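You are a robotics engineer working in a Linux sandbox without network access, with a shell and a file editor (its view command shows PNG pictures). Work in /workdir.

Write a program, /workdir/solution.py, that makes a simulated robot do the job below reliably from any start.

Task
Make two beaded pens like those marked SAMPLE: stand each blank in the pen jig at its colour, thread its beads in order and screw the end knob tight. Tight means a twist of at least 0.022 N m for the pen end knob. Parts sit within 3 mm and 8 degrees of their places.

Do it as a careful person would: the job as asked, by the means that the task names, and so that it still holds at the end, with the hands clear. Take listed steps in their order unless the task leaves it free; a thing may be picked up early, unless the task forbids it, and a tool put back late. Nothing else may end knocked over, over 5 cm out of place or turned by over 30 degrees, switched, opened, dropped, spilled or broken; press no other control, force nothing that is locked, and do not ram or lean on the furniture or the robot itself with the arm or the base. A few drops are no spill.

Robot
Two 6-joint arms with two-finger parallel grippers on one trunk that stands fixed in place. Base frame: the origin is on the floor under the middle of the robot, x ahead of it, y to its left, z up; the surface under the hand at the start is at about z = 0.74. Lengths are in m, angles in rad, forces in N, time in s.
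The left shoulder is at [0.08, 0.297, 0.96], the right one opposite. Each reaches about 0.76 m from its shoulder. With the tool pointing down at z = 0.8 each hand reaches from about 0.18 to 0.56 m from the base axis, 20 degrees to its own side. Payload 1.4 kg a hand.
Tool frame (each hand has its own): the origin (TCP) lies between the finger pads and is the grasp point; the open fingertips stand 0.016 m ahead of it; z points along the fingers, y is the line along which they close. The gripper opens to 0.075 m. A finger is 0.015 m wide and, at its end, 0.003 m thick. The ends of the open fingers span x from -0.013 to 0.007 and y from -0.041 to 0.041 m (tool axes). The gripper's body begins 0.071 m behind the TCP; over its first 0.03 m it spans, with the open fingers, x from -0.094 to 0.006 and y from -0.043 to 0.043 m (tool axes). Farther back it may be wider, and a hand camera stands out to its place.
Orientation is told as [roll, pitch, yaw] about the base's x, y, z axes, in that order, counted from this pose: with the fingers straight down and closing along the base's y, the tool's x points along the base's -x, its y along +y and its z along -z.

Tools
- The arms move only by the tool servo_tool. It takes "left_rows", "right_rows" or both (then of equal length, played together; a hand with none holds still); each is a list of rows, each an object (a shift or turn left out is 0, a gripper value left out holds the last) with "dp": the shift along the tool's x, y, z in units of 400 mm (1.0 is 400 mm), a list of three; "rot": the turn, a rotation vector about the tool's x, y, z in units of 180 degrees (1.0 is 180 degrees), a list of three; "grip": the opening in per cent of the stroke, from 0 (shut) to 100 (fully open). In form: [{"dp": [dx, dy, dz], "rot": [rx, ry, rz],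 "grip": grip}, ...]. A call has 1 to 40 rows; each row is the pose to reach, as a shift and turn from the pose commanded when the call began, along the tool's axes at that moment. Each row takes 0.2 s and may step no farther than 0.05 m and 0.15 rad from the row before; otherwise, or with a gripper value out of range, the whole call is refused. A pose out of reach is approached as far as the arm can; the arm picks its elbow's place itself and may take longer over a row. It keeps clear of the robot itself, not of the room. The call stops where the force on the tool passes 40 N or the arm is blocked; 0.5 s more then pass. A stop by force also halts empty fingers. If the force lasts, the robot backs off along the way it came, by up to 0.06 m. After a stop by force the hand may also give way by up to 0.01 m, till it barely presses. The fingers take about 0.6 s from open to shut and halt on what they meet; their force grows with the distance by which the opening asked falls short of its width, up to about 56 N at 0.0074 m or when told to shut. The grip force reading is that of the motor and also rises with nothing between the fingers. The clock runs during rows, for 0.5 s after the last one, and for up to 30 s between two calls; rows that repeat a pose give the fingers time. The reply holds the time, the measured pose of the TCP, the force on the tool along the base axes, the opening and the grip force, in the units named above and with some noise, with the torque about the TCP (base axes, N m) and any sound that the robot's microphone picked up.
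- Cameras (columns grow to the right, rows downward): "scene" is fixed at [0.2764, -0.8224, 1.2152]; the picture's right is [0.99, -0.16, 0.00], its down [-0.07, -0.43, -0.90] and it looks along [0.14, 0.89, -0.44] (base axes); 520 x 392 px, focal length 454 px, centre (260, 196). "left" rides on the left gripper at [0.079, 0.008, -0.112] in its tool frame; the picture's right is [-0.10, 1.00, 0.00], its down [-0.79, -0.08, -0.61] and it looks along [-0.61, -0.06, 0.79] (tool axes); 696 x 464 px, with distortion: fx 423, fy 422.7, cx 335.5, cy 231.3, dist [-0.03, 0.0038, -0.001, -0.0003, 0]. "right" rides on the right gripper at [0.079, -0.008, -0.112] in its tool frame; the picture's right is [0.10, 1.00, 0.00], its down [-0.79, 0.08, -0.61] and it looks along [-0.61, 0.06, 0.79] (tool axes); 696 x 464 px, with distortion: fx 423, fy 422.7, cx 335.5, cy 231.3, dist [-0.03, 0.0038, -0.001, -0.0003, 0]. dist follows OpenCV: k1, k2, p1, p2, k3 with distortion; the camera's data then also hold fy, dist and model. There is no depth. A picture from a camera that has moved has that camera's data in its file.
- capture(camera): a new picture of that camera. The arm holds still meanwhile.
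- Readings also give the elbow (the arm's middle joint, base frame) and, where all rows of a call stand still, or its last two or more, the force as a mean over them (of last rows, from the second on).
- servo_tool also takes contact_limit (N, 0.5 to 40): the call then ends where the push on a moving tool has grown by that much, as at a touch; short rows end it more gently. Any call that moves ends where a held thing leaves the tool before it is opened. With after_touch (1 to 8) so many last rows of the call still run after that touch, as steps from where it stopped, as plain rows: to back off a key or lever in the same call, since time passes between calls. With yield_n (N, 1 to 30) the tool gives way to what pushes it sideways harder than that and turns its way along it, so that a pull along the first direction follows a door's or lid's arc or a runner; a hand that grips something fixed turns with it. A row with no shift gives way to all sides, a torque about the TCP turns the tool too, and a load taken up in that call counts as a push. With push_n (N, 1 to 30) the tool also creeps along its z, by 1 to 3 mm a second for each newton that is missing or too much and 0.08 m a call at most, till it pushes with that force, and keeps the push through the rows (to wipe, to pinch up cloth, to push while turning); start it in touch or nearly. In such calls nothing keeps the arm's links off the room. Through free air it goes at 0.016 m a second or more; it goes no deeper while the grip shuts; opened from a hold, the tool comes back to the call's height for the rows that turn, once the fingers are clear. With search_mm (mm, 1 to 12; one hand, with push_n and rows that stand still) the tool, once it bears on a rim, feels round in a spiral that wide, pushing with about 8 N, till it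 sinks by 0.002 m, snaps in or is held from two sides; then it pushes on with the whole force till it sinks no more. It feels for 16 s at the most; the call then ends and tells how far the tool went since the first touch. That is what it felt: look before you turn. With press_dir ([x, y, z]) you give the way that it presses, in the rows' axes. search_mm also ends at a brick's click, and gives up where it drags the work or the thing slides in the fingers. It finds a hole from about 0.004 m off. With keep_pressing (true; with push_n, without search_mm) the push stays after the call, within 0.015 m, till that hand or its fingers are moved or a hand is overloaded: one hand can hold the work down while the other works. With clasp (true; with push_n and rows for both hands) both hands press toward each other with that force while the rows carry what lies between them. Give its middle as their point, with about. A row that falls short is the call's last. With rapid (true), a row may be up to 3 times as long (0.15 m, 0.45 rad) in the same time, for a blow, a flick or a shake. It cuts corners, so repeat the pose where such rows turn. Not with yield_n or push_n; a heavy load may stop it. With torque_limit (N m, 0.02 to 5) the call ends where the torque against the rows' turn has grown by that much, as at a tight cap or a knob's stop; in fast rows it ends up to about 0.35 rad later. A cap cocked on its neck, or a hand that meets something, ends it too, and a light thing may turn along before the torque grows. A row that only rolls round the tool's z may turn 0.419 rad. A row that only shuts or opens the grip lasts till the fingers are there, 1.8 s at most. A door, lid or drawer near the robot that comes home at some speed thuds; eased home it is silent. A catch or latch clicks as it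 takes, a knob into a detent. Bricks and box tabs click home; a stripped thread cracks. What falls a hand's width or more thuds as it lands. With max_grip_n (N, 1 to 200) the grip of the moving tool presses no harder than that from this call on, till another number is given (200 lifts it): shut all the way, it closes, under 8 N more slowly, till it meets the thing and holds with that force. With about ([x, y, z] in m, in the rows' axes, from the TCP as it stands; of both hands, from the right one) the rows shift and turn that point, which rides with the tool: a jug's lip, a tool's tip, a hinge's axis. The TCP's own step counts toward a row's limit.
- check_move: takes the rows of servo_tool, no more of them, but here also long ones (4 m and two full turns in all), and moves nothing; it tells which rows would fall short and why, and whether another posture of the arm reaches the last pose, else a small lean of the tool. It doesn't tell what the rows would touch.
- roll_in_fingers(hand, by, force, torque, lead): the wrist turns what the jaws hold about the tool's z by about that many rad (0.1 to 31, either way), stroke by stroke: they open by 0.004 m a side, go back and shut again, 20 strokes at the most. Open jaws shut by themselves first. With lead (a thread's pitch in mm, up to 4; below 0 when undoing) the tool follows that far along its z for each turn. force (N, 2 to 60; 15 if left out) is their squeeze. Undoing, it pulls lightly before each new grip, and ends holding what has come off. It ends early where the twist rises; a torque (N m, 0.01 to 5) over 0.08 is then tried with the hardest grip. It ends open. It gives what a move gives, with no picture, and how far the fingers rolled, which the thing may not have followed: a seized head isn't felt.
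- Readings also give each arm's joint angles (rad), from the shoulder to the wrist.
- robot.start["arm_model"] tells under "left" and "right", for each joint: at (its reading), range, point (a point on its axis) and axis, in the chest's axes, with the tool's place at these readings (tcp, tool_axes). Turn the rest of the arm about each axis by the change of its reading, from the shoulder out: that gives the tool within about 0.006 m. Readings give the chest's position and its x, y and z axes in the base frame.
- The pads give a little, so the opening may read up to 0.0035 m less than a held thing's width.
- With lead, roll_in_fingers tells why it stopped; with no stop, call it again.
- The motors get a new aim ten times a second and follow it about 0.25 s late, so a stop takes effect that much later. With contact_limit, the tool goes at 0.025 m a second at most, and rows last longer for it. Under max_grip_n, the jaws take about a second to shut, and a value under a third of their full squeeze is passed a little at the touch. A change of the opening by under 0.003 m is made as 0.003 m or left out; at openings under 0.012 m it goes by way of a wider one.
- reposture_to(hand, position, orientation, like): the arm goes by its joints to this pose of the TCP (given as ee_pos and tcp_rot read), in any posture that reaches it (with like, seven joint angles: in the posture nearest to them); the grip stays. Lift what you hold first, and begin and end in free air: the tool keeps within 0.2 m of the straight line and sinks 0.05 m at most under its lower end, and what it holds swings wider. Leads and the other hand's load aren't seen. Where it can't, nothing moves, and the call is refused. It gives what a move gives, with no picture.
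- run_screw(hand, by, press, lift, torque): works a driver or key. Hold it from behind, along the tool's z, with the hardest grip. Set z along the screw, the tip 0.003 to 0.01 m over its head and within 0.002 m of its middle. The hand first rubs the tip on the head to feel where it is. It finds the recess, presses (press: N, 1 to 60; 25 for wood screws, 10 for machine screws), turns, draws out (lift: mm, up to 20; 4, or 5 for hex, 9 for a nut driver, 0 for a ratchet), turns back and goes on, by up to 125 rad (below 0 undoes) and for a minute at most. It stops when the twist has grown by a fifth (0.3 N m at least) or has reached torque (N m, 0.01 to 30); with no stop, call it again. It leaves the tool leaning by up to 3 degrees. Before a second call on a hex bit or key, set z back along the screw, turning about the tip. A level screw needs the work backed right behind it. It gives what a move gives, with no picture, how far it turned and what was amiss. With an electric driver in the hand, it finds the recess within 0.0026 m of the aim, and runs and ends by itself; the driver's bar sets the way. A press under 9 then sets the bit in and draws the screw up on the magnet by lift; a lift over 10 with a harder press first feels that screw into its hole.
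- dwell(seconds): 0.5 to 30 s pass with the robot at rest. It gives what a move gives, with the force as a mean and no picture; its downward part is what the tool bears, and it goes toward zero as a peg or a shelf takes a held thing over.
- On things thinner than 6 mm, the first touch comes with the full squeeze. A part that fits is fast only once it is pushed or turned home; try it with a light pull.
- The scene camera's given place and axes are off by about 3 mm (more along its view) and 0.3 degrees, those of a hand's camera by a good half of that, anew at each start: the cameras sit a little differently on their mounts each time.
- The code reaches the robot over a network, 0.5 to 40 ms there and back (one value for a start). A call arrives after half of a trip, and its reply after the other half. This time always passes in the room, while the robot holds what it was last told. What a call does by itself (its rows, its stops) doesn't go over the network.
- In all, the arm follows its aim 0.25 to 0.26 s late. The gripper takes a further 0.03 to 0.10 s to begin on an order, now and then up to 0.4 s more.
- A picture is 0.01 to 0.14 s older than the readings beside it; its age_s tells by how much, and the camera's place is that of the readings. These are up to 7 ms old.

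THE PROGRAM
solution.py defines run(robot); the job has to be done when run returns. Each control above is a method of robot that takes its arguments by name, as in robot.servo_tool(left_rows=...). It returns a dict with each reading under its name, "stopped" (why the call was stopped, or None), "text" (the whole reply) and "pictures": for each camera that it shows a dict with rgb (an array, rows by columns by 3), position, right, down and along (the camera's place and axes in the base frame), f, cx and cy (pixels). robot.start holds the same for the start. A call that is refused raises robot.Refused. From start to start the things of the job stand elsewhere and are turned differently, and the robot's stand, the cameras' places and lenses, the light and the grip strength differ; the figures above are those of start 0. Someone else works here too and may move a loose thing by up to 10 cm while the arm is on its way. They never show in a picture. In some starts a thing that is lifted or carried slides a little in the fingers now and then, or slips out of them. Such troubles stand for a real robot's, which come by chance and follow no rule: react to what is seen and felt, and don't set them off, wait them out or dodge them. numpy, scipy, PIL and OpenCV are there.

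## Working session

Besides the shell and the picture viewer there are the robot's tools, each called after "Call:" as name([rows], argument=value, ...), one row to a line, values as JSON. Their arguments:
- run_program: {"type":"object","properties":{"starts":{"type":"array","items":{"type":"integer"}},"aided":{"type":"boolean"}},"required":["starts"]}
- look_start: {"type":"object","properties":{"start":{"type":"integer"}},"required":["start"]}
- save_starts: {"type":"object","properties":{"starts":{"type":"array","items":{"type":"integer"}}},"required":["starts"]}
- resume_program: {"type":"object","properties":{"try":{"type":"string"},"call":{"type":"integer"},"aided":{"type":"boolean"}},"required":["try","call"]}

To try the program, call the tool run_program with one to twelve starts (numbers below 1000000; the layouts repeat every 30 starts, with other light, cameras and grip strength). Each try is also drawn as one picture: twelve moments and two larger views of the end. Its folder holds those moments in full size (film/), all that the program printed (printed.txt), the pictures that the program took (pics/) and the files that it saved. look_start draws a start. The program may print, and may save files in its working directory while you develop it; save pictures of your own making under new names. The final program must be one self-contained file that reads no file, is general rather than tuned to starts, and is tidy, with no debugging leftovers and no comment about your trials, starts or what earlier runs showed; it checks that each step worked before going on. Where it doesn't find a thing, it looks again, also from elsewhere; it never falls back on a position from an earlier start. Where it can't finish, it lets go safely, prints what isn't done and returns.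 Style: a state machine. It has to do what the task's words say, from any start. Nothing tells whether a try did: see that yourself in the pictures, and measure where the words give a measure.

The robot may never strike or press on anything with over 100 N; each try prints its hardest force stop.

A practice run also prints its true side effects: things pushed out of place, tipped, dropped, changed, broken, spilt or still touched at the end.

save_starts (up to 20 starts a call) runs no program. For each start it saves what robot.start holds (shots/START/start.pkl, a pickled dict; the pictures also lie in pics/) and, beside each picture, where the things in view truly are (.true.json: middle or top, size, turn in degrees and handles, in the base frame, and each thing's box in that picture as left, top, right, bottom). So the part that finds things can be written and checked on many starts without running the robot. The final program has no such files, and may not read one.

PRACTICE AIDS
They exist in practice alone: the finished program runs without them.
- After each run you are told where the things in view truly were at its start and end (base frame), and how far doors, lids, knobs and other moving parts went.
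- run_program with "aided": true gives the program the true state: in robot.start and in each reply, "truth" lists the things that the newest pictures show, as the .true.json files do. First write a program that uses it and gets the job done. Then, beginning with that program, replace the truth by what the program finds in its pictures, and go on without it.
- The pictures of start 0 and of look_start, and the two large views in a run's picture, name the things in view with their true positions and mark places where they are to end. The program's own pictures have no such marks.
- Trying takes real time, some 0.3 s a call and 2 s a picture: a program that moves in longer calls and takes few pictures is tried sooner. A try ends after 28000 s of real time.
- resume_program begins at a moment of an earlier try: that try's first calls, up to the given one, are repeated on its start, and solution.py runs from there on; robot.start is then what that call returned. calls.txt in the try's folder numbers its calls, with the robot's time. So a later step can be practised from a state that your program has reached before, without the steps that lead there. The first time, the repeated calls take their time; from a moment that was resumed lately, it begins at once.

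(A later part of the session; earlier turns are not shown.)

```bash
cd /workdir && cat src/70_plan.py
```

```text
# ---------------------------------------------------------------- planning

GRIP = np.array([0.001, 0.0, 0.0095])       # where a held part sits between the pads
PITCHES = np.arange(20, 101, 5) * DEG       # at which the fingers can bring a part to the jig
BLANK_HOLDS = (0.023, 0.062, 0.09)          # on the barrel, and on the rod if that is out of reach
YAW_STEP = 7 * DEG
BACK_OFF = 0.04


def holding(point, R):
    return Pose(point - R @ GRIP, R)


def ahead(R):
    """The level direction in which a tool with these axes faces."""
    return unit(np.cross(R[:, 1], UP))


def headings(hand, pitch, points, space, gap, theirs):
    """The headings from which a hand can bring its grip to these points and back off from the last, each with its merit."""
    radial = heading(points[0] - hand.base)
    found = {}
    for turn in np.arange(-15, 16) * YAW_STEP:
        R = attitude(radial + turn, pitch)
        joints = [hand.joints_for(holding(point, R), 0.1) for point in points]
        if all(q is not None for q in joints):
            spheres = hand.spheres(joints[-1], gap)
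            room = min(space.clearance(np.vstack([spheres, spheres - np.r_[BACK_OFF * ahead(R), 0]])),
                       separation(spheres, theirs) - 0.006)
            if room > 0.005:
                found[radial + turn] = 25 * min(room, 0.02) + 2 * min(0.4, *map(hand.freedom, joints)) - 0.3 * abs(turn)
    return found


def headings_from(hand, pose, centre, space, theirs):
    """The steps of a clockwise turn of the tool about an upright axis, as far as it is free, to a third of a turn."""
    turns = []
    for turn in -np.arange(1, 18) * YAW_STEP:
        q = hand.joints_for(pose.turned(rot_z(turn), centre), 0.07)
        if q is None or min(space.clearance(hand.spheres(q, 0.03)), separation(hand.spheres(q, 0.03), theirs)) < 0.003:
            break
        turns.append(turn)
    if not turns:
        raise Setback(f'the {hand.name} hand has no room to turn')
    return turns


def longest_stroke(yaws):
    """The first and the last heading of the longest clockwise run, of at most a third of a turn."""
    runs = [(first, last) for i, last in enumerate(yaws) for steps, first in enumerate(yaws[i:i + 18])
            if first - last < (steps + 0.5) * YAW_STEP]
    return max(runs, key=lambda run: run[0] - run[1] - 0.01 * abs(sum(run) / 2 - np.mean(yaws)), default=(0, 0))


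@dataclass
class Grasp:
    hand: Hand
    pose: Pose                  # of the tool, measured from the part's origin along the base axes
    width: float
    end: int                    # the end of the part that goes first
    delivery: np.ndarray        # the tool's axes at the jig; None where the part has to be set down first
    gap: float = FULL_GAP


class Planner:
    """Chooses hands and poses that reach and keep clear of everything."""

    def __init__(self, rig, scene):
        self.rig, self.scene = rig, scene

    def resting(self, hand):
        other = self.rig.other(hand)
        return other.spheres(other.rest, FULL_GAP)

    def delivery(self, hand, pitch, name, kind, hold):
        """The merit of the best way to bring a part to its pen at this pitch, and the tool's axes; None if there is none."""
        low = STANDING + hold if kind.blank else TIP + kind.height / 2 - (0.004 if kind is KNOB else 0.02)
        points = [self.scene.on_axis(name, low + rise) for rise in (0.075 if kind.blank else 0.045, 0)]
        found = headings(hand, pitch, points, Space(self.scene.tall_solids(name)), 0.036, self.resting(hand))
        if not found:
            return None
        if kind is not KNOB:
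            yaw = max(found, key=found.get)
            return found[yaw], attitude(yaw, pitch)
        first, last = longest_stroke(list(found))
        return (min(first - last, 1.6) + 0.3 * found[first], attitude(first, pitch)) if first - last > 0.9 else None

    def facing(self, hand, held, name):
        """The tool's axes for bringing a part, as it is held, to its pen; None if it has to be grasped anew."""
        x, y, z = held.axis
        pitch = math.atan2(-x, -z)
        if abs(y) > 0.25 or not PITCHES[0] - 0.1 < pitch < PITCHES[-1] + 0.1:
            return None
        best = self.delivery(hand, pitch, name, held.kind, held.pose.local(GRIP)[2])

    @staticmethod
    def closing_axes(part):
        """The directions across the bore along which the fingers can close on a part."""
        if part.kind.square:
            axes = [sign * part.pose.R[:, i] for i in (0, 1) for sign in (-1, 1)]
        else:
            flat = unit(np.cross(part.axis, UP + [1e-3, 0, 0]))
            axes = [rot_exp(turn * part.axis) @ flat for turn in np.arange(0, 360, 10) * DEG]
        return [axis for axis in axes if abs(axis[2]) < 0.45]

    def direct_options(self, part, name):
        """Grasps with which the part can go straight to its pen, each with its merit."""
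        deliveries = {}
        for y, end, pitch in itertools.product(self.closing_axes(part), part.kind.bores or (-1,), PITCHES):
            up = -end * part.axis
            R = np.array([np.cross(y, up), y, up]).T @ attitude(0, pitch)
            for hand, hold in itertools.product(self.rig.hands, BLANK_HOLDS if part.kind.blank else (0,)):
                option = self.option(hand, part, R, hold, end)
                if option:
                    key = hand, pitch, name, part.kind, hold
                    if key not in deliveries:
                        deliveries[key] = self.delivery(*key)
                    if deliveries[key]:
                        yield option[0] + deliveries[key][0], dataclasses.replace(option[1], delivery=deliveries[key][1])

    def any_options(self, part):
        """All grasps that may lift the part, each with its merit."""
        axes = self.closing_axes(part)
        if part.kind.points is BALL:
            axes = [rot_z(turn)[:, 1] for turn in np.arange(0, 360, 15) * DEG]
        elif abs(part.axis[2]) < 0.6 and not part.kind.blank:
            axes += [part.axis, -part.axis]
        for y, pitch, hand in itertools.product(axes, np.arange(-30, 61, 5) * DEG, self.rig.hands):
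            forward = unit(np.cross(y, UP))
            option = self.option(hand, part, np.array([forward, y, np.cross(forward, y)]).T @ attitude(0, pitch), 0, -1)
            if option:
                yield option

    def option(self, hand, part, R, hold, end):
        """A grasp and its merit, if it is within reach."""
        pose = holding(hold * part.axis, R)
        q = hand.solve(pose.shifted(part.pose.p)) if R[2, 2] < -0.15 else None
        if q is None or hand.freedom(q) < 0.08:
            return None
        if part.kind.blank and pose.local(BLANK_TIP * part.axis)[2] < -0.05:
            return None
        on_rod = hold > BLANK_COLLAR
        width = 0.003 if on_rod else np.ptp(part.kind.points @ part.pose.R.T @ R[:, 1])
        pitch = math.atan2(R[:, 2] @ ahead(R), -R[2, 2])
        merit = (2 * min(hand.freedom(q), 0.35) - 0.5 * abs(pitch - (1.0 if part.kind.blank and part.upright else 0.45))
                 - 0.15 * abs(wrap(heading(ahead(R)) - heading(part.pose.p - hand.base))) - 2 * abs(R[2, 1]) - 15 * hold)
        return merit, Grasp(hand, pose, width, end, None)

    def fit_in(self, grasp, part, space, slack, stretch):
        """The grasp, raised till the open fingers have slack all round; None if they would lose their hold first."""
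        hand, R = grasp.hand, grasp.pose.R
        corners = part.kind.points @ part.pose.R.T
        reach = corners @ R[:, 1]
        most = 2 * MM if part.kind.blank else corners[reach > reach.max() - 0.5 * MM, 2].max() + stretch
        gap = grasp.width + 2 * slack + (0.016 if part.kind.blank else 0.004)
        floor = self.scene.supports(part.pose.p)
        lowest = part.pose.p[2] + corners[:, 2].min()
        origin = part.pose.p + UP * (0 if part.kind.blank else floor[np.argmin(abs(floor - lowest))] - lowest)
        joints = [hand.joints_for(grasp.pose.shifted(origin + rise * UP), 0.06) for rise in (0, lift_of(part))]
        if any(q is None for q in joints):
            return None
        spheres = hand.spheres(joints[0], gap)
        spheres[:, 3] += 4 * MM * (spheres[:, 3] > 0.0095)
        if separation(spheres, self.resting(hand)) < 0.02:
            return None
        spheres = spheres[(space.distances(spheres).min(1) < 0.008) | (spheres[:, 2] - spheres[:, 3] < TABLE + 0.002)]
        shaken = np.vstack([spheres + np.r_[slack * rot_z(turn) @ ahead(R), 0] for turn in np.arange(4) * 90 * DEG])
        for rise in np.arange(4 * MM if part.kind.square else MM, most + 1e-6, 0.8 * MM):
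            if not len(shaken) or space.clearance(shaken + [0, 0, rise, 0]) > 0.4 * MM:
                return dataclasses.replace(grasp, pose=grasp.pose.shifted(rise * UP), gap=gap)
        return None

    def in_sight(self, grasp, part):
        eye = (grasp.pose @ grasp.hand.mount).p + 0.02 * UP
        beam = np.c_[part.pose.p + np.linspace(0.2, 0.9, 15)[:, None] * eye, np.full(15, 0.004)]
        return Space(self.scene.tall_solids(part)).clearance(beam, False) > 0

    def grasp(self, part, name, direct_only=False):
        """The best grasp of a part; a roomy one that needs a second grasp is preferred to a very tight direct one."""
        space = self.scene.space(part)
        ranked = {}
        for direct, slack, stretch in ((1, 5, 3), (1, 3, 3), (0, 4, 3), (1, 1.5, 4.5), (0, 1.5, 4.5), (1, 0.3, 6), (0, 0.3, 6)):
            if not direct and (direct_only or part.kind.blank and part.upright):
                continue
            if direct not in ranked:
                options = self.direct_options(part, name) if direct else self.any_options(part)
                ranked[direct] = [grasp for _, grasp in
                                  sorted(options, key=lambda option: -option[0] - 0.8 * self.in_sight(option[1], part))]
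            for grasp in ranked[direct]:
                grasp = self.fit_in(grasp, part, space, slack * MM, stretch * MM)
                if grasp:
                    return grasp
        return None

    def set_down(self, hand, held, name):
        """A tool pose that rests the held part on a free spot, if possible so that it can go to its pen from there."""
        space = self.scene.space()
        spots = np.array([(x, y, TABLE + 0.002, 0) for x in np.arange(0.27, 0.46, 0.015) for y in np.arange(-0.2, 0.21, 0.02)])
        worth = np.minimum(space.distances(spots).min(1), 0.06) - 0.15 * norm(spots[:, :2] - [0.35, 0])
        tool = hand.pose
        part = tool @ held.pose
        options = []
        for up in [UP] + [sign * part.R[:, i] for sign in (-1, 1) for i in ((0, 1, 2) if held.kind.square else (2,))]:
            for spot, turn in itertools.product(spots[np.argsort(-worth)[:30:6], :2], np.arange(0, 360, 20) * DEG):
                R = rot_z(turn) @ swing(up, UP) @ part.R
                placed = Part(held.kind, Pose(np.r_[spot, TABLE - (held.kind.points @ R[2]).min()], R))
                pose = placed.pose @ held.pose.inverse()
                joints = [hand.joints_for(pose.shifted(rise * UP), 0.1) for rise in (0.004, 0.06)]
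                if all(q is not None for q in joints) and not (held.kind.blank and placed.upright):
                    spheres = hand.spheres(joints[0], 0.04)
                    room = min(space.clearance(spheres, False), separation(spheres, self.resting(hand)) - 0.02)
                    if room > 0.006 and space.clearance(spheres) > 0:
                        merit = (placed.upright - 2 * held.kind.unsteadiness(R[None])[0] + 20 * min(room, 0.03)
                                 + min(hand.freedom(joints[0]), 0.4))
                        options.append((merit, pose, placed))
        if not options:
            raise Setback(f'no free spot for the {held.kind.name}')
        options.sort(key=lambda option: -option[0])
        good = (option for option in options[:36:3] if self.grasp(option[2], name, direct_only=True))
        return next(good, options[0])[1:]

    def screwing(self, name):
        """The hand that turns the knob, its pitch and stroke, and the pose in which the other holds the barrel."""
        space = Space(self.scene.tall_solids(name))
        knob = [self.scene.on_axis(name, TIP + rise) for rise in (0.035, 0.002)]
        barrel = self.scene.on_axis(name, STANDING + 0.021)
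        options = []
        for worker, pitch in itertools.product(self.rig.hands, np.array([65, 75]) * DEG):
            holder = self.rig.other(worker)
            holds = headings(holder, pitch, [barrel], space, 0.034, self.resting(holder))
            for yaw in sorted(holds, key=holds.get)[::-1][:8:2]:
                hold = holding(barrel + 0.003 * ahead(attitude(yaw, pitch)), attitude(yaw, pitch))
                q = holder.joints_for(hold)
                if q is None:
                    continue
                for slope in np.array([25, 35, 45, 60]) * DEG:
                    first, last = longest_stroke(list(headings(worker, slope, knob, space, 0.03, holder.spheres(q, 0.034))))
                    options.append((first - last + 0.5 * holds[yaw] - 0.4 * abs(slope - 0.6), worker, slope, first, last, hold))
        options = [option for option in options if option[3] - option[4] > 0.5]
        if not options:
            raise Setback(f'no room to screw the {name} pen tight')
        return max(options, key=lambda option: option[0])[1:]


def lift_of(part):
    """How far a part is raised to get it clear of its place."""
    return 0.075 if part.kind.blank else 0.05
```

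```bash
cd /workdir && sed -n 1,270p src/80_job.py
```

```text
# ---------------------------------------------------------------- the job

PATIENCE = 5            # setbacks of one step before its pen is given up
HOVER = 0.0035
SQUEEZE = 18.0
TWIST = 0.035           # N m at which a stroke on the knob ends; tight is 0.022
THREAD_PITCH = 0.5 * MM


class State(enum.Enum):
    SURVEY = 'survey'
    CHOOSE = 'choose'
    INSPECT = 'inspect'
    PICK = 'pick'
    SET_DOWN = 'set_down'
    STAND = 'stand'
    THREAD = 'thread'
    START_KNOB = 'start_knob'
    TIGHTEN = 'tighten'
    RECOVER = 'recover'
    FINISH = 'finish'
    DONE = 'done'


class Job:
    """The state machine. Each state is a method that returns the next state or raises a Setback."""

    def __init__(self, robot):
        self.rig = Rig(robot)
        self.scene = Scene()
        self.planner = Planner(self.rig, self.scene)
        self.state = State.SURVEY
        self.recipes = {}       # what each sample bears, from the collar up
        self.tight = set()
        self.setbacks = collections.Counter()
        self.step = None        # the pen in work, and how many parts it has; -1 before its blank stands
        self.part = None        # the loose part that is to be picked
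        self.hand = None
        self.held = None        # the part in that hand: its pose in tool axes, the end that goes first at -z
        self.facing = None      # the tool's axes for bringing it to the jig
        self.exits = {}         # the shift that takes a hand out of a narrow place
        self.tours = 0

    def advance(self):
        try:
            self.state = getattr(self, self.state.value)()
        except (Setback, self.rig.robot.Refused) as trouble:
            print(f'{self.state.value}: {trouble}')
            self.setbacks[self.step] += 1
            hopeless = self.setbacks[self.step] > PATIENCE + 2 or self.setbacks[None] >= PATIENCE
            self.state = State.DONE if self.state is State.FINISH else State.FINISH if hopeless else State.RECOVER

    # ------------------------------------------------------------ states

    def survey(self):
        """Look the table over with both hands; the first time, also calibrate and read the samples."""
        rig, scene = self.rig, self.scene
        views = self.tour()
        if not self.recipes:
            calibrate(rig.hands, views)
            scene.find_fixtures(views)
        scene.find_loose(views)
        if not self.recipes:
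            self.recipes = {name: scene.read_sample(name, self.look_at(origin + 0.075 * UP, (10, 22), (0.2, 0.25, 0.3), 0.045) + views)
                            + [KNOB] for name, origin in scene.samples.items()}
        return State.CHOOSE

    def choose(self):
        """Both blanks come first, then all beads, then the knobs."""
        steps = [(name, len(self.scene.pens[name]) if name in self.scene.pens else -1) for name in BLANKS if name not in self.tight]
        steps = [step for step in steps if self.setbacks[step] < PATIENCE]
        if not steps:
            return State.FINISH

        def urgency(step):
            left = len(self.recipes[step[0]]) - step[1]
            return step[1] >= 0, left <= 1, self.setbacks[step], left

        self.step = min(steps, key=urgency)
        return State.TIGHTEN if self.step[1] == len(self.recipes[self.step[0]]) else State.INSPECT

    def inspect(self):
        """Look closely at the likeliest part till one proves to be of the wanted kind."""
        scene, kind = self.scene, self.wanted
        group = next((group for group in LOOKALIKES if kind in group), (kind,))
        guesses = [part for part in scene.parts if part.kind is kind or part.kind in group and not part.checked]
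        if not guesses:
            raise Setback(f'no {kind.name} is in view')
        guess = max(guesses, key=lambda part: (part.kind is kind, part.quality))
        views = self.look_at(guess.pose.p + 0.02 * UP * (kind.blank and guess.upright), (35, 50, 65), (0.17, 0.2, 0.24), 0.025)
        scene.parts.remove(guess)
        found = [scene.locate_blank(guess, views)] if kind.blank else [scene.locate(k, guess.pose.p, views) for k in group]
        self.part = max(filter(None, found), key=lambda part: part.claim, default=None)
        if self.part is None:
            if guess.quality > 1.0:
                raise Setback(f'the {guess.kind.name} is no longer where it was')
            return State.INSPECT
        self.part.checked = True
        scene.parts.append(self.part)
        return State.PICK if self.part.kind is kind else State.INSPECT

    def pick(self):
        rig, scene, part = self.rig, self.scene, self.part
        grasp = self.planner.grasp(part, self.name)
        if grasp is None:
            raise Setback(f'the fingers cannot get at the {part.kind.name}')
        hand = self.hand = grasp.hand
        self.park(rig.other(hand))
        hold = Pose(np.zeros(3), part.pose.R).inverse() @ grasp.pose
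        standing = part.kind.blank and part.upright
        entry = 0.025 * UP - 0.05 * ahead(grasp.pose.R) if standing else 0.05 * UP
        self.go(hand, (part.pose @ hold).shifted(entry), grasp.gap)
        views = [rig.look(hand.name)]
        solids = scene.tall_solids(part)
        self.exits[hand] = entry
        rig.settle(hand, (follow_loose(part, views, solids) @ hold).shifted(0.022 * UP), 0.0015, 0.008, 1)
        views.append(rig.look(hand.name))
        part.pose = follow_loose(part, views, solids)
        rig.settle(hand, part.pose @ hold, 0.0008, 0.012, 4)
        views.append(rig.look(hand.name))
        part.pose = follow_loose(part, views, solids)
        rig.grip(hand, 0, max_grip_n=SQUEEZE)
        if abs(hand.gap + MM - grasp.width) > 0.003:
            rig.grip(hand, grasp.gap)
            raise Setback(f'the fingers did not close on the {part.kind.name} as expected')
        scene.parts.remove(part)
        seat = squared_up(part.kind, hand.pose.inverse() @ part.pose)
        self.take(Part(part.kind, Pose(seat.p, seat.R @ rot_x(math.pi * (grasp.end > 0)))))
        self.exits[hand] = lift_of(part) * UP
        self.withdraw(hand)
        self.check_hold([rig.look(hand.name)])
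        self.facing = self.planner.facing(hand, self.held, self.name)
        if self.facing is None:
            return State.SET_DOWN
        return State.STAND if part.kind.blank else State.START_KNOB if part.kind is KNOB else State.THREAD

    def set_down(self):
        """Rest the held part on the table, to be grasped anew."""
        rig, hand = self.rig, self.hand
        pose, placed = self.planner.set_down(hand, self.held, self.name)
        self.park(rig.other(hand))
        self.go(hand, pose.shifted(0.04 * UP))
        rig.settle(hand, pose.shifted(0.007 * UP), 0.002, tries=2)
        self.exits[hand] = 0.05 * UP
        rig.glide(hand, hand.aim.shifted(-0.009 * UP), step=0.002)
        self.let_go()
        self.scene.parts.append(placed)
        self.setbacks[self.step] += 0.5
        return State.CHOOSE

    def stand(self):
        """Stand the held blank in the jig."""
        rig, scene, hand, name = self.rig, self.scene, self.hand, self.name
        hole = scene.holes[name]
        posts = self.bring(hole, hole + 0.035 * UP, (25, 38))
        for height in (0.01, 0.007, 0.007):
            rig.settle(hand, self.hover(hole, height), 0.001, tries=4)
            for view in self.watch(posts)[1:]:
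                hole = find_marks([RINGS[name]], scene.holes[name], [view], [self.outline], across(view, hole)).pose.p
            if norm((self.foot - hole)[:2]) < 0.002:
                break
        depth = JIG_TOP - STANDING - BLANK_FOOT
        self.exits[hand] = 0.07 * UP
        rig.glide(hand, hand.aim.shifted((hole[2] - self.foot[2] - depth - 0.003) * UP), step=0.004, contact_limit=8)
        if hole[2] - self.foot[2] < depth - 0.015:
            raise Setback(f'the {name} blank did not go into the jig')
        scene.pens[name] = []
        self.exits[hand] = -0.055 * ahead(self.facing) + 0.01 * UP
        self.let_go()
        return self.check_pen()

    def thread(self):
        """Put the held bead on the rod, take it well down and let it slide the rest of the way."""
        hand, beads = self.hand, self.scene.pens[self.name]
        tip = self.put_on(0.0075, 0.004)
        depth = min(0.025, TIP - self.scene.stack_top(self.name) - 0.002)
        self.exits[hand] = 0.05 * UP
        self.rig.glide(hand, hand.aim.shifted((tip[2] - self.foot[2] - depth) * UP), step=0.004)
        beads.append(self.held.kind)
        self.exits[hand] = -BACK_OFF * ahead(self.facing) + 0.01 * UP
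        self.let_go()
        return self.check_pen()

    def start_knob(self):
        """Set the held knob on the rod and turn it till the thread bites, which a light pull proves."""
        rig, scene, hand, name = self.rig, self.scene, self.hand, self.name
        self.put_on(0.0055, 0.0)
        self.park(rig.other(hand))
        centre = (hand.pose @ self.held.pose).p
        yaws = headings_from(hand, hand.aim, centre, Space(scene.tall_solids(name)), self.planner.resting(hand))
        if rig.send({hand: [hand.joints_for(hand.aim.turned(rot_z(yaw), centre), 0) for yaw in yaws]}):
            raise Setback('the knob did not turn')
        seated, top = hand.aim, scene.pens[name][-1]
        below = hand.pose.local(find_marks([top], centre - (0.012 + top.height / 2) * UP, [rig.look(hand.name)], [self.outline]).pose.p)
        low = hand.pose.p[2]
        for _ in range(8):
            if hand.pose.p[2] < low + 0.006:
                rig.glide(hand, hand.aim.shifted(0.004 * UP), step=0.002)
        view = rig.look(hand.name)
        rise = hand.pose.p[2] - low
        left = find_marks([top], hand.pose.apply(below) - rise / 2 * UP, [view], [self.outline], np.diag([0.3, 0.3, 1.0])).pose.p
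        if hand.pose.apply(below)[2] - left[2] > rise / 2:
            self.setbacks[self.step] += 1
            self.withdraw(hand)
            if self.setbacks[self.step] < PATIENCE:
                return State.START_KNOB
            raise Setback('the knob does not take the thread')
        rig.glide(hand, seated, step=0.002)
        scene.pens[name].append(KNOB)
        self.exits[hand] = 0.035 * UP
        self.let_go()
        return State.CHOOSE

    def tighten(self):
        """One hand holds the barrel while the other turns the knob, stroke by stroke, till the twist ends two strokes."""
        rig, scene, name = self.rig, self.scene, self.name
        hand, pitch, first, last, hold = self.planner.screwing(name)
        self.park(hand)
        self.hold_barrel(rig.other(hand), hold)
        top = scene.pens[name][-2]
        marks = [lowered(top, 0.011 + top.height / 2), KNOB]
        centre = scene.on_axis(name, scene.stack_top(name, -1) + 0.011)

        def arc(start, end, rise):
            yaws = np.linspace(start, end, math.ceil(abs(end - start) / YAW_STEP) + 1)
            return [hand.joints_for(holding(centre + rise * UP, attitude(yaw, pitch)), 0) for yaw in yaws]

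        self.go(hand, holding(centre + 0.03 * UP, attitude(last, pitch)), 0.028)
        self.exits[hand] = 0.035 * UP
        views = []
        for start, end in ((last, last), (last, first)):
            rig.send({hand: arc(start, end, 0.03) + arc(end, end, 0.02)})
            views.append(rig.look(hand.name))
        fit = find_marks(marks, centre, views)
        if fit.quality < 0.5:
            raise Setback(f'the knob of the {name} pen is not seen')
        centre, yaw, turned, stops = fit.pose.p, first, 0.0, 0
        while stops < 2:
            if turned > 30 * math.pi:
                raise Setback(f'the knob of the {name} pen does not get tight')
            rig.send({hand: arc(yaw, first, 0.005) + arc(first, first, 0.003) + arc(first, first, 0.001)})
            rig.grip(hand, 0, max_grip_n=10)
            if abs(hand.gap + 0.5 * MM - 2 * KNOB.radius) > 0.002:
                rig.grip(hand, 0.028)
                raise Setback(f'the fingers did not close on the knob of the {name} pen')
            stopped = rig.send({hand: arc(first, last, 0.001)[1:]}, torque_limit=TWIST)
            yaw = first + wrap(heading(ahead(hand.aim.R)) - first)
            rig.grip(hand, 0.028)
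            turned += max(first - yaw, 0.5)
            stops = stops + 1 if stopped and 'torque' in stopped and first - yaw < 0.7 * (first - last) else 0
        self.withdraw(hand)
        self.park(hand)
        rig.grip(rig.other(hand), 0.04)
        self.tight.add(name)
        return State.CHOOSE

    def recover(self):
        """Get the hands free, see what the pen in work still bears, and look the table over again."""
        rig = self.rig
        if self.held and self.hand.gap < 0.002:
            self.take(None)
        for hand in rig.hands:
            if not (self.held and hand is self.hand) and hand.gap < 0.022:
                rig.grip(hand, 0.034)
        for hand in rig.hands:
            self.withdraw(hand)
        if self.held:
            return State.SET_DOWN
        if self.step and self.name in self.scene.pens:
```

```bash
cd /workdir && sed -n 270,520p src/80_job.py; cat dev/trace_dev.py; cat dev/go.sh dev/lg.sh dev/ov.py dev/reheld.py
```

```text
        if self.step and self.name in self.scene.pens:
            self.take_stock()
        return State.SURVEY

    def finish(self):
        for hand in self.rig.hands:
            self.withdraw(hand)
        if self.held:
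            self.set_down()
        for hand in self.rig.hands:
            self.park(hand)
        return State.DONE

    def report(self):
        for name in BLANKS:
            if name not in self.scene.pens:
                print(f'Not done: the {name} blank does not stand in the jig.')
            elif name not in self.tight:
                missing = ', '.join(kind.name for kind in self.recipes[name][len(self.scene.pens[name]):])
                print(f'Not done: the {name} pen ' + (f'lacks {missing}.' if missing else 'is not screwed tight.'))
            else:
                print(f'The {name} pen is done.')

    # ------------------------------------------------------------ moving

    @property
    def name(self):
        return self.step[0]

    @property
    def wanted(self):
        name, count = self.step
        return BLANKS[name] if count < 0 else self.recipes[name][count]

    def withdraw(self, hand):
        if hand in self.exits:
            shift = self.exits.pop(hand)
            poses = (hand.aim.shifted(share * shift) for share in np.linspace(0, 1, 8)[1:])
            poses = list(itertools.takewhile(lambda pose: hand.joints_for(pose, 0.01) is not None, poses))
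            stopped = poses and self.rig.glide(hand, *poses)
            if stopped:
                raise Setback(f'the {hand.name} hand was stopped: {stopped}')

    def travel(self, hand, q, gap=None):
        self.withdraw(hand)
        if norm(q - hand.told) > 0.002:
            self.rig.travel(hand, q, self.scene.space(), gap)

    def go(self, hand, pose, gap=None):
        q = hand.joints_for(pose, 0)
        if q is None:
            raise Setback(f'out of reach for the {hand.name} hand')
        self.travel(hand, q, gap)

    def park(self, hand):
        self.travel(hand, hand.rest)

    def take(self, part):
        """Note what the working hand holds."""
        self.held = part
        if part is None:
            self.hand.load = np.zeros((0, 4))
        elif part.kind.blank:
            self.hand.load = np.array([(*part.pose.apply(z * UP), 0.006) for z in np.arange(BLANK_FOOT + 0.005, BLANK_TIP, 0.009)])
        else:
            self.hand.load = np.array([(*part.pose.p, norm(part.kind.points).max())])

    def let_go(self):
        self.rig.grip(self.hand, self.hand.gap + 0.015)
        self.take(None)
        self.withdraw(self.hand)

    def hold_barrel(self, hand, hold):
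        rig, name = self.rig, self.name
        origin = self.scene.on_axis(name, STANDING)
        entry = -0.045 * ahead(hold.R)
        self.go(hand, hold.shifted(entry), 0.036)
        seen = find_marks([stub(BLANKS[name])], origin, [rig.look(hand.name)], free=SIDEWAYS).pose.p
        self.exits[hand] = 1.2 * entry
        rig.glide(hand, hold.shifted(seen - origin), step=0.006)
        rig.settle(hand, hold.shifted(seen - origin), 0.001, 0.008, 3)
        rig.grip(hand, 0, max_grip_n=22)
        if abs(hand.gap + MM - 2 * BLANKS[name].radius) > 0.0025:
            raise Setback(f'the fingers did not close on the {name} barrel')

    # ------------------------------------------------------------ looking

    def tour(self):
        """Pictures from both hands along the survey poses, turned a little differently each round."""
        rig = self.rig
        if self.tours:
            for hand in rig.hands:
                self.park(hand)
        turn = (0, 6, -6)[self.tours % 3]
        self.tours += 1

        def stop(hand, index):
            x, y, z, yaw, pitch, roll = SURVEY[(index + 7 * (hand is rig.right)) % len(SURVEY)]
            return hand.solve(Pose(np.array([x, y * hand.side, z]),
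                                   attitude(*np.radians([(yaw + turn) * hand.side, pitch, roll * hand.side]))))

        views = []
        rig.move_together({rig.left: stop(rig.left, 0)}, {rig.left: FULL_GAP})
        for index in range(len(SURVEY)):
            if rig.move_together({hand: stop(hand, index) for hand in rig.hands}, dict.fromkeys(rig.hands, FULL_GAP)):
                raise Setback('a hand was stopped while looking round')
            views += [rig.look(hand.name) for hand in rig.hands]
        return views

    def look_at(self, point, slopes, ranges, spare, count=2):
        """Pictures of a point from different sides, at these slopes (degrees) and ranges."""
        rig = self.rig
        views = []

        def merit(sight, reach):
            apart = min((angle_between(level(sight), level(point - view.camera.p)) for view in views), default=0)
            return min(apart, 1.4) - 4 * reach

        for hand in sorted(rig.hands, key=lambda hand: -hand.side * point[1]):
            self.park(rig.other(hand))
            self.withdraw(hand)
            while len(views) < count:
                posts = rig.viewpoints(hand, point, self.scene.space(), merit, ranges, np.radians(slopes), spare=spare)
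                if not self.take_post(hand, posts):
                    break
                views.append(rig.look(hand.name))
            if len(views) == count:
                break
        if not views:
            raise Setback('there is no place to look from')
        return views

    def take_post(self, hand, posts):
        """Bring a hand to the next of these viewpoints to which there is a way."""
        for q in itertools.islice(posts, 6):
            if self.rig.route(hand, q, self.scene.space(), FULL_GAP):
                self.travel(hand, q, FULL_GAP)
                return True
        return False

    def check_hold(self, views):
        if self.hand.gap < 0.002 or follow_held(self.held, self.hand, views).quality < 0.6 * self.held.kind.least:
            raise Setback(f'the {self.held.kind.name} is not held as it should be')

    def check_pen(self):
        """See with both hands that the last part is where it belongs."""
        views = [self.rig.look(hand.name) for hand in self.rig.hands]
        if not self.scene.shows_part(self.name, len(self.scene.pens[self.name]) - 1, views):
            self.take_stock()
            if len(self.scene.pens.get(self.name, [None] * 99)) != self.step[1] + 1:
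                raise Setback(f'the {self.wanted.name} is not on its place')
        return State.CHOOSE

    def take_stock(self):
        """Look closely at the pen in work and strike out what it does not bear."""
        scene, name = self.scene, self.name
        views = self.look_at(scene.on_axis(name, scene.stack_top(name) - 0.01), (12, 25), (0.19, 0.23, 0.28), 0.025, 3)
        while name in scene.pens and scene.shows_part(name, len(scene.pens[name]) - 1, views) is False:
            if scene.pens[name]:
                scene.pens[name].pop()
            else:
                del scene.pens[name]

    # ------------------------------------------------------------ lining up

    @property
    def lead(self):
        """The end of the held part that goes first, in tool axes."""
        kind = self.held.kind
        return self.held.pose.apply((BLANK_FOOT if kind.blank else -kind.height / 2) * UP)

    @property
    def foot(self):
        return self.hand.pose.apply(self.lead)

    @property
    def outline(self):
        return (self.hand.pose @ self.held.pose).apply(self.held.kind.points)

    def hover(self, spot, height):
        """The tool pose at which the held part stands upright this high over a spot."""
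        R = swing(self.facing @ self.held.axis, UP) @ self.facing
        return Pose(spot + height * UP - R @ self.lead, R)

    def bring(self, spot, focus, slopes):
        """Carry the held part over a spot and set the other hand to watch. Returns further places to watch from."""
        rig, hand = self.rig, self.hand
        self.go(hand, self.hover(spot, 0.028))
        self.exits[hand] = 0.03 * UP
        tool = self.hover(spot, 0)
        outline = (tool @ self.held.pose).apply(self.held.kind.points)
        rods = [hole - spot for name, hole in self.scene.holes.items() if name != self.name]

        def merit(sight, reach):
            finger = tool.apply(finger_corners(hand.gap, -np.sign(sight @ tool.R[:, 1]), 0, 2))
            sideways = np.cross(unit(level(sight)), UP)
            return (2.5 * min(share_in_view(outline, finger, sight), 0.6) + 2 * min(abs(sideways @ ahead(tool.R)), 0.75)
                    + 25 * min(0.025, *(abs(sideways @ rod) for rod in rods)) - 5 * reach)

        posts = rig.viewpoints(rig.other(hand), focus, self.scene.space(), merit, (0.2, 0.24, 0.28, 0.34), np.radians(slopes),
                               hand.joints_for(tool, 0))
        self.take_post(rig.other(hand), posts)
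        return posts

    def watch(self, posts):
        """The working hand's picture and, if it shows the fingertips, the watching hand's; both correct the held part's pose."""
        rig, hand = self.rig, self.hand
        views = [rig.look(hand.name)]
        for _ in range(3):
            side = rig.look(rig.other(hand).name)
            if side.inside(side.project(hand.pose.p), 20) and register(side, hand):
                views.append(side)
                break
            if not self.take_post(rig.other(hand), itertools.islice(posts, 12, None, 4)):
                break
        self.check_hold(views)
        return views

    def put_on(self, dip, least):
        """Line the held part up with the rod and lower it by dip under the tip, of which it must sink least. Returns the tip."""
        rig, scene, hand, name = self.rig, self.scene, self.hand, self.name
        tip = scene.on_axis(name, TIP)
        marks = rod_marks(scene.pens[name], TIP - scene.stack_top(name))
        posts = self.bring(tip, tip, (-8, 3, 14, 26))
        for nudge in (0, 0, 1.2, -1.2, 2.4, -2.4):
            aside = nudge * MM * ahead(self.facing)
            rig.settle(hand, self.hover(tip, 0.013), 0.002, 0.008, 2)
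            tip = find_marks(marks, tip, self.watch(posts), [self.outline]).pose.p
            for _ in range(3):
                rig.settle(hand, self.hover(tip + aside, HOVER), 0.0005)
                tip = find_marks(marks, tip, self.watch(posts), [self.outline], SIDEWAYS, 0.003).pose.p
                if norm((self.foot - tip - aside)[:2]) < 0.0009:
                    break
            if rig.glide(hand, hand.aim.shifted((tip[2] - self.foot[2] - dip) * UP), step=0.002):
                raise Setback(f'the {hand.name} hand was stopped at the rod')
            rod = find_marks(marks, tip, self.watch(posts), [self.outline], SIDEWAYS, 0.005).pose.p
            if tip[2] - self.foot[2] > least and norm((self.foot - rod)[:2]) < 0.0022:
                return tip
            rig.glide(hand, self.hover(tip, 0.022), step=0.005)
        raise Setback(f'the {self.held.kind.name} does not go on the rod')


def run(robot):
    job = Job(robot)
    while job.state is not State.DONE:
        job.advance()
    job.report()
"""dev only: logging, recording and checkpoints around pens.py"""
import sys,pickle,io,os,time,traceback,functools,importlib.util,shutil
sys.path.insert(0,'/workdir/dev')
import pens as P
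from pens import *
np.set_printoptions(precision=1,suppress=True,linewidth=220)
SING={'k:'+k.name:k for k in BEADS+[KNOB,HOLDER,BOARD]+list(BLANKS.values())+list(RINGS.values())};SING['ball']=BALL
BYID={id(v):k for k,v in SING.items()}
RGB={}
class Pk(pickle.Pickler):
    def persistent_id(s,o):
        if id(o) in BYID: return BYID[id(o)]
        if id(o) in RGB: return ('rgb',RGB[id(o)][0])
        if isinstance(o,Proxy): return 'robot'
@functools.lru_cache(400)
def rgb_of(path): return np.ascontiguousarray(cv2.imread(path)[...,::-1])
class Un(pickle.Unpickler):
    robot=None
    def persistent_load(s,k):
        if k=='robot': return s.robot
        if isinstance(k,tuple):
            a=rgb_of(k[1]);RGB[id(a)]=(k[1],a);return a
        return SING[k]
def dumps(o): b=io.BytesIO();Pk(b).dump(o);return b.getvalue()
def loads(b,robot=None): u=Un(io.BytesIO(b));u.robot=robot;return u.load()
def events(d):
    f=open(d+'/events.pkl','rb')
    while True:
        try: yield pickle.load(f)
        except EOFError: return
class Proxy:
    def __init__(s,r): s.r=r;s.calls=0;s.start=r.start;s.Refused=r.Refused;s.truth=[];s.time=0
    def __getattr__(s,n):
        def f(**k):
            s.calls+=1;r=getattr(s.r,n)(**k);s.time=r.get('time',s.time)
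            if n=='capture': s.truth=r.get('truth') or []
            if r.get('stopped'): print('   STOP',s.calls,r['stopped'][:110])
            for l in r.get('text','').split('\n'):
                if 'sound' in l or 'heard' in l: print('   SOUND',s.calls,l)
            return r
        return f
def near(views,kind,p):
    key='knob' if kind is KNOB else kind.name.split()[0]+' pen' if 'blank' in kind.name else kind.name
    c=[t for v in views for t in getattr(v,'truth',[]) if key in t['name']]
    if not c: return '-'
    t=min(c[::-1],key=lambda t:norm(np.array(t['centre'])-p));c=np.array(t['centre'])-.033*UP*('blank' in kind.name)
    return f"e{(p-c)*1e3} T{t['tilt']}"
def tilt(R): return angle_between(R[:,2],UP)/DEG
def main(robot,resume=None,until=None,start=None):
    rb=Proxy(robot);os.makedirs('v',exist_ok=True);os.makedirs('ck',exist_ok=True);ev=open('events.pkl','wb');shutil.copy('/workdir/dev/pens.py','pens_used.py')
    out=sys.stdout;sys.stdout=open('log.txt','w',buffering=1)
    look=Rig.look
    def mylook(self,name):
        v=look(self,name);v.truth=rb.truth;v.call=rb.calls;p=os.path.abspath(f'v/{rb.calls}.jpg')
        cv2.imwrite(p,v.rgb[...,::-1],[cv2.IMWRITE_JPEG_QUALITY,97,cv2.IMWRITE_JPEG_SAMPLING_FACTOR,cv2.IMWRITE_JPEG_SAMPLING_FACTOR_444]);RGB[id(v.rgb)]=(p,v.rgb);return v
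    Rig.look=mylook
    mv=open('moves.txt','w');send=Rig.send
    def mysend(s,paths,gaps=None,**o):
        r=send(s,paths,gaps,**o)
        for h in paths: print(rb.calls,h.name[0],len(paths[h]),'t%.1f'%rb.time,'grip',h.pose.apply(GRIP)*1e3,'lag',(h.pose.apply(GRIP)-h.aim.apply(GRIP))*1e3,'dq',np.round((h.read-h.told)/DEG,2).tolist(),'gap%.1f'%(h.gap*1e3),'F',s.reply[h.name+'_contact_force'],o or '',file=mv,flush=True)
        return r
    Rig.send=mysend
    def rec(owner,name,show):
        f=getattr(owner,name)
        def g(*a,**k):
            b=dumps((a,k));r=None
            try: r=f(*a,**k);return r
            finally:
                pickle.dump((rb.calls,job.state.value,name,b,dumps(r)),ev);ev.flush()
                try: t=show(r,*a,**k) if r is not None else 'None'
                except Exception as e: t=repr(e)
                if t: print(f'   {rb.calls} {name}',t)
        setattr(owner,name,g)
    rec(P,'register',lambda r,v,h:f'{r}')
    rec(P,'follow_held',lambda r,p,h,vs:f'n{len(vs)} q{r.quality:.2f} seen{r.seen:.2f} loc{p.pose.p*1e3} tilt{tilt(r.pose.R):.1f} {near(vs,p.kind,r.pose.p)}')
    rec(P,'follow_loose',lambda r,p,vs,s:f'd{(r.p-p.pose.p)*1e3} {near(vs,p.kind,r.p)}')
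    rec(P,'find_marks',lambda r,m,p,vs,*a,**k:f'{m[0].name} q{r.quality:.2f} seen{r.seen:.2f} d{(r.pose.p-p)*1e3} at{r.pose.p*1e3}'+(f' foot{(job.foot-r.pose.p)*1e3}' if job.held else ''))
    rec(Scene,'shows_part',lambda r,s,n,i,vs:f'{n} {i} {r}')
    rec(Scene,'read_sample',lambda r,s,n,vs:' '.join(k.name for k in r))
    rec(Scene,'find_loose',None)
    loc=Scene.locate
    rec(Scene,'locate_blank',lambda r,s,g,vs:f'q{r.quality:.2f} {near(vs,r.kind,r.pose.p)}')
    def myloc(s,k,p,vs):
        if len(vs)>5: return loc(s,k,p,vs)
        b=dumps(((s,k,p,vs),{}));r=loc(s,k,p,vs);pickle.dump((rb.calls,job.state.value,'locate',b,dumps(r)),ev)
        print(f'   {rb.calls} locate',k.name,r and f'q{r.quality:.2f} at{r.pose.p*1e3} tilt{tilt(r.pose.R):.0f} {near(vs,k,r.pose.p)}');return r
    Scene.locate=myloc
    gr=Planner.grasp
    def mygr(s,p,n,direct_only=False):
        g=gr(s,p,n,direct_only)
        if not direct_only:
            def yp(R): return f'{heading(ahead(R))/DEG:.0f}/{math.atan2(R[:,2]@ahead(R),-R[2,2])/DEG:.0f}'
            print('   grasp',g and f'{g.hand.name} {yp(g.pose.R)} g{(g.gap-g.width)*1e3:.0f} z{g.pose.apply(GRIP)[2]*1e3:.0f}>'+('RELAY' if g.delivery is None else yp(g.delivery)))
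        return g
    Planner.grasp=mygr
    st=Rig.settle
    def myst(s,h,g,*a,**k):
        c=rb.calls;st(s,h,g,*a,**k);print(f'   {rb.calls} settle n{rb.calls-c} miss{(h.pose.p-g.p)*1e3}')
    Rig.settle=myst
    gp=Rig.grip
    def mygp(s,h,gap,**k):
        gp(s,h,gap,**k)
        if gap==0: print(f'   {rb.calls} grip {h.gap*1e3:.1f} F{s.reply[h.name+"_grip_force"]} z{h.pose.apply(GRIP)[2]*1e3:.1f}')
    Rig.grip=mygp
    if resume:
        job,rb.calls=loads(open(resume,'rb').read(),rb);job.rig.note(robot.start)
    else: job=Job(rb)
    if start: start(job)
    t0=time.time();log=[]
    while job.state is not State.DONE:
        open(f'ck/{rb.calls}_{job.state.value}.pkl','wb').write(dumps((job,rb.calls)))
        if until and until(job): break
        if job.state is not State.CHOOSE: print(f'== {rb.calls} {job.state.value} {job.step} t{rb.time:.0f} real{time.time()-t0:.0f}',flush=True)
        s=job.state;n=sum(job.setbacks.values());c=rb.calls
        try: job.advance()
        except Exception: traceback.print_exc(file=sys.stdout);break
        if sum(job.setbacks.values())>n: log.append(f'{c}:{s.value}{job.step}')
    job.report()
    sys.stdout=out
    print(*[l[:150] for l in open('log.txt').read().split('\n') if l and l[0] not in ' =' and not l.startswith(('The ','Not done'))][:8],sep='\n')
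    print('SUM calls',rb.calls,'t',int(rb.time),'real',int(time.time()-t0),'pens',{k:len(v) for k,v in job.scene.pens.items()},'tight',job.tight,'setbacks',log)
#!/bin/bash
# go.sh [checkpoint|-] [until-expression]
cd /workdir; sh dev/build.sh
R=None; [ -n "$1" ] && [ "$1" != "-" ] && R="'$(ls /workdir/runs/$1)'"
cat > solution.py <<EOT
import sys;sys.path.insert(0,'/workdir/dev')
import trace_dev
def run(robot):
    trace_dev.main(robot,resume=$R,until=lambda j:${2:-False})
EOT
python -c "import solution"
#!/bin/bash
# lg.sh run from to : log lines between two call numbers
awk -v a=$2 -v b=$3 '{n=($1=="=="||$1=="STOP"||$1=="SOUND")?$2:$1; if(n+0>0)c=n+0; if(c>=a&&c<=b)print}' /workdir/runs/$1/log.txt | grep -v "register True" | cut -c1-${4:-140}
import sys,glob;sys.path.insert(0,'/workdir/dev')
from trace_dev import *
def rundir(s): return sorted(glob.glob(f'/workdir/runs/{s}*'))[0]
def tile(v,c,shapes,mm=.024,n=300,text=''):
    """crop about c with outlines; shapes: (points,colour)"""
    p=v.project(np.array(c));s=v.scale(np.array(c))*mm
    g=np.stack(np.meshgrid(np.linspace(1,-1,n),np.linspace(1,-1,n)),-1)*s+p
    im=cv2.remap(v.balanced(),g.astype(np.float32),None,cv2.INTER_CUBIC);im=np.uint8(np.clip(255*(np.maximum(im,0)/230)**.75,0,255)).copy()
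    for pts,col in shapes:
        q=(1-(v.project(pts)-p)/s)/2*(n-1)
        if len(pts)==1: cv2.drawMarker(im,tuple(np.int32(np.round(q[0])).tolist()),col,cv2.MARKER_CROSS,7)
        else: cv2.polylines(im,[np.int32(np.round(cv2.convexHull(np.float32(q))*16))],True,col,1,cv2.LINE_AA,4)
    cv2.putText(im,f'{getattr(v,"call","")} {text}',(3,13),0,.42,(255,255,0),1);return im
def fingers(v,name):
    t,g=v.tools[name];return [(t.apply(finger_corners(g,s,0,2)),(0,160,255)) for s in(-1,1)]
def save(ims,cols):
    while len(ims)%cols: ims.append(ims[0]*0)
    cv2.imwrite('/workdir/tmp/a.png',np.vstack([np.hstack(ims[i:i+cols]) for i in range(0,len(ims),cols)])[...,::-1])
def tiles(run,lo,hi,names):
    ims=[]
    for c,st,name,b,r in events(rundir(run)):
        if not lo<=c<=hi or name not in names: continue
        a,k=loads(b);r=loads(r)
        if name=='follow_held':
            part,hand,vs=a
            for v in vs: ims.append(tile(v,r.pose.p,fingers(v,hand.name)+[(r.pose.apply(part.kind.points),(0,255,0))]+[(r.pose.apply([[0,0,e*part.kind.height/2]]),(0,255,0)) for e in(-1,1)],.05 if part.kind.blank else .024,text=f'held q{r.quality:.2f}'))
        if name=='find_marks':
            for v in a[2]: ims.append(tile(v,r.pose.p,[(r.pose.apply(m.points),(0,255,0)) for m in a[0]],text=f'marks q{r.quality:.2f}'))
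        if name=='follow_loose' and r:
            v=a[1][-1];ims.append(tile(v,r.p,fingers(v,v.name)+[(r.apply(a[0].kind.points),(0,255,0))],text='loose'))
        if name=='locate':
            for v in a[3]: ims.append(tile(v,a[2],[(r.pose.apply(r.kind.points),(0,255,0))]+[(r.pose.apply([[0,0,e*r.kind.height/2]]),(255,0,255)) for e in r.kind.bores] if r else [],text=f'{a[1].name} '+(f'q{r.quality:.2f}' if r else '-')))
    return ims
if __name__=='__main__':
    ims=[]
    for spec in sys.argv[3:]:
        run,rng=spec.split(':');lo,hi=(rng.split('-')*2)[:2];ims+=tiles(run,int(lo),int(hi),sys.argv[2].split(','))
    save(ims,int(sys.argv[1]))
import sys;sys.path.insert(0,'/workdir/dev')
from ov import *
# re-run follow_held on recorded events
ims=[]
for spec in sys.argv[1:]:
  run,rng=spec.split(':');lo,hi=map(int,(rng.split('-')*2)[:2])
  for c,st,name,b,r in events(rundir(run)):
    if name=='follow_held' and lo<=c<=hi:
        (part,hand,vs),k=loads(b);old=loads(r);t=time.time();f=follow_held(part,hand,vs)
        print(c,part.kind.name,len(vs),'q%.2f'%f.quality,'d',(f.pose.p-old.pose.p)*1e3,'tilt%.1f'%tilt(f.pose.R),near(vs,part.kind,f.pose.p),'%.2fs'%(time.time()-t))
        if len(vs)>1: ims+=[tile(v,f.pose.p,[(f.pose.apply(part.kind.points),(0,255,0))],.05 if part.kind.blank else .022,n=220) for v in vs]
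save(ims[:32],8)
```

```bash
cd /workdir && rm -f tmp/a.png && python dev/ov.py 6 follow_held,locate 025_start3:495-580 && sh dev/lg.sh 025_start3 490 700
```

```text
   491 follow_held n2 q2.13 seen0.64 loc[2.  0.2 9.5] tilt0.2 e[ 1.8 -0.2 -1.2] T180
   491 find_marks rod q1.51 seen1.00 d[-0.3 -0.7  0. ] at[ 497.9 -173.7  907.8] foot[-0.   0.6  3.1]
   494 follow_held n2 q2.05 seen0.64 loc[2.  0.2 9.5] tilt0.2 e[ 1.7 -0.  -1.1] T180
   494 find_marks rod q1.11 seen0.28 d[0.3 0.4 0. ] at[ 498.2 -173.3  907.8] foot[ 0.5  0.3 -6.9]
   499 shows_part teal 4 True
== 499 inspect ('pink', 5) t699 real700
   504 locate cream ball q0.83 at[376.1  61.5 749.1] tilt100 e[-122.9  166.5  -92.9] T0
   504 locate white barrel q0.92 at[374.7  62.4 750.9] tilt0 e[-121.3  236.4 -118.1] T1
   504 locate end knob q1.26 at[374.8  62.4 754.6] tilt93 e[ 0.8  0.4 -1.4] T0
== 504 pick ('pink', 5) t710 real708
   grasp right 169/-13 g14 z5>59/80
   507 follow_loose d[-1.6  2.  -0.6] e[-0.9  2.4 -2. ] T0
   508 settle n1 miss[0.2 1.9 2.4]
   509 follow_loose d[-4.1  2.4 -1.8] e[-3.3  2.8 -3.2] T0
pick: out of reach for the right hand
== 509 recover ('pink', 5) t721 real715
   516 shows_part pink 4 True
== 516 survey ('pink', 5) t735 real725
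   560 find_loose None
== 560 inspect ('teal', 5) t769 real776
   565 locate cream ball q0.78 at[371.8  62.9 757. ] tilt66 e[-127.2  167.9  -85. ] T0
   565 locate white barrel None
   565 locate end knob q1.27 at[374.3  62.7 756.3] tilt27 e[0.3 0.7 0.3] T0
== 565 pick ('teal', 5) t796 real790
   grasp left -19/43 g14 z2>2/70
   567 follow_loose d[-0.5 -0.1  0.1] e[-0.2  0.6  0.4] T0
   568 settle n1 miss[2.4 1.7 1. ]
   569 follow_loose d[-0.1 -0.2 -0.4] e[ 0.2  0.5 -0.1] T0
   572 settle n3 miss[ 0.  -0.  -0.6]
   573 follow_loose d[ 1.3 -0.7 -0.6] e[ 1.4 -0.2 -0.7] T0
   574 grip 13.3 F14.7 z758.5
   576 follow_held n1 q0.91 seen0.65 loc[ 4.7  0.6 11.2] tilt14.8 e[ 0.8  0.5 -1. ] T2
== 576 start_knob ('teal', 5) t810 real802
   580 settle n2 miss[-0.3  0.2  0.4]
   582 follow_held n2 q0.33 seen0.62 loc[ 1.2 -0.2 16.4] tilt0.2 e[ 9.7  0.1 -0. ] T14
   582 find_marks rod q1.23 seen1.00 d[ 0.   3.3 -1.6] at[ 497.9 -171.3  908.4] foot[ 5.9 -4.6 15.8]
   590 settle n8 miss[-0.1  0.6  2.9]
   592 follow_held n2 q0.28 seen0.64 loc[-1.6 -0.5 19.8] tilt0.2 e[12.  -1.4 -0.5] T14
   592 find_marks rod q1.20 seen1.00 d[-1.  -0.8  0. ] at[ 496.8 -172.1  908.4] foot[5.2 0.8 7.4]
   599 settle n7 miss[ 0.3 -0.6  1. ]
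   601 follow_held n2 q0.50 seen0.62 loc[-6.  -1.1 25.4] tilt7.0 e[20. -2. -0.] T14
   601 find_marks rod q0.96 seen1.00 d[0.7 0.3 0. ] at[ 497.5 -171.9  908.4] foot[ 7.4 -2.5  5.9]
   604 settle n3 miss[-0.2  0.3 -1.2]
   606 follow_held n2 q0.56 seen0.62 loc[-5.1 -1.  24.4] tilt0.2 e[19.  -1.3 -1.6] T7
   606 find_marks rod q1.19 seen0.91 d[ 0.2 -0.   0. ] at[ 497.7 -171.9  908.4] foot[-1.7  0.6  2.2]
   609 follow_held n2 q0.62 seen0.62 loc[-4.6 -0.9 23.8] tilt0.2 e[18.4 -1.5 -1.1] T7
   609 find_marks rod q1.24 seen0.35 d[0.5 0.6 0. ] at[ 498.2 -171.3  908.4] foot[-2.8  0.8 -3.2]
   611 settle n1 miss[-0.9  0.2 -2.5]
   613 follow_held n2 q0.56 seen0.62 loc[-4.4 -0.9 23.6] tilt0.3 e[18.6 -1.6 -1.4] T7
   613 find_marks rod q1.10 seen1.00 d[0.1 0.3 0.2] at[ 497.8 -171.6  908.6] foot[-1.2 -0.  10.3]
   621 settle n8 miss[ 0.1  0.5 -0.3]
   623 follow_held n2 q0.53 seen0.62 loc[-4.4 -0.9 23.6] tilt0.1 e[17.8 -1.1 -1.6] T7
   623 find_marks rod q1.12 seen0.99 d[0.3 0.3 0. ] at[ 498.1 -171.3  908.6] foot[-0.3  0.2  3.1]
   626 follow_held n2 q0.65 seen0.62 loc[-3.4 -0.7 22.4] tilt0.2 e[16.6 -0.5 -1.7] T7
   626 find_marks rod q1.29 seen0.38 d[0.  0.1 0. ] at[ 498.1 -171.3  908.6] foot[-1.5 -0.2 -3. ]
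   629 find_marks green ball q1.37 seen1.00 d[ 1.  -2.1  0.8] at[ 497.6 -173.6  894.1] foot[-4.8  3.3 15.4]
   633 find_marks green ball q1.38 seen1.00 d[-0.8 -1.  -4.8] at[ 497.9 -174.3  894.4] foot[-3.9  4.2 25.3]
== 634 start_knob ('teal', 5) t875 real873
start_knob: out of reach for the left hand
Not done: the pink pen lacks end knob.
Not done: the teal pen lacks end knob.
```

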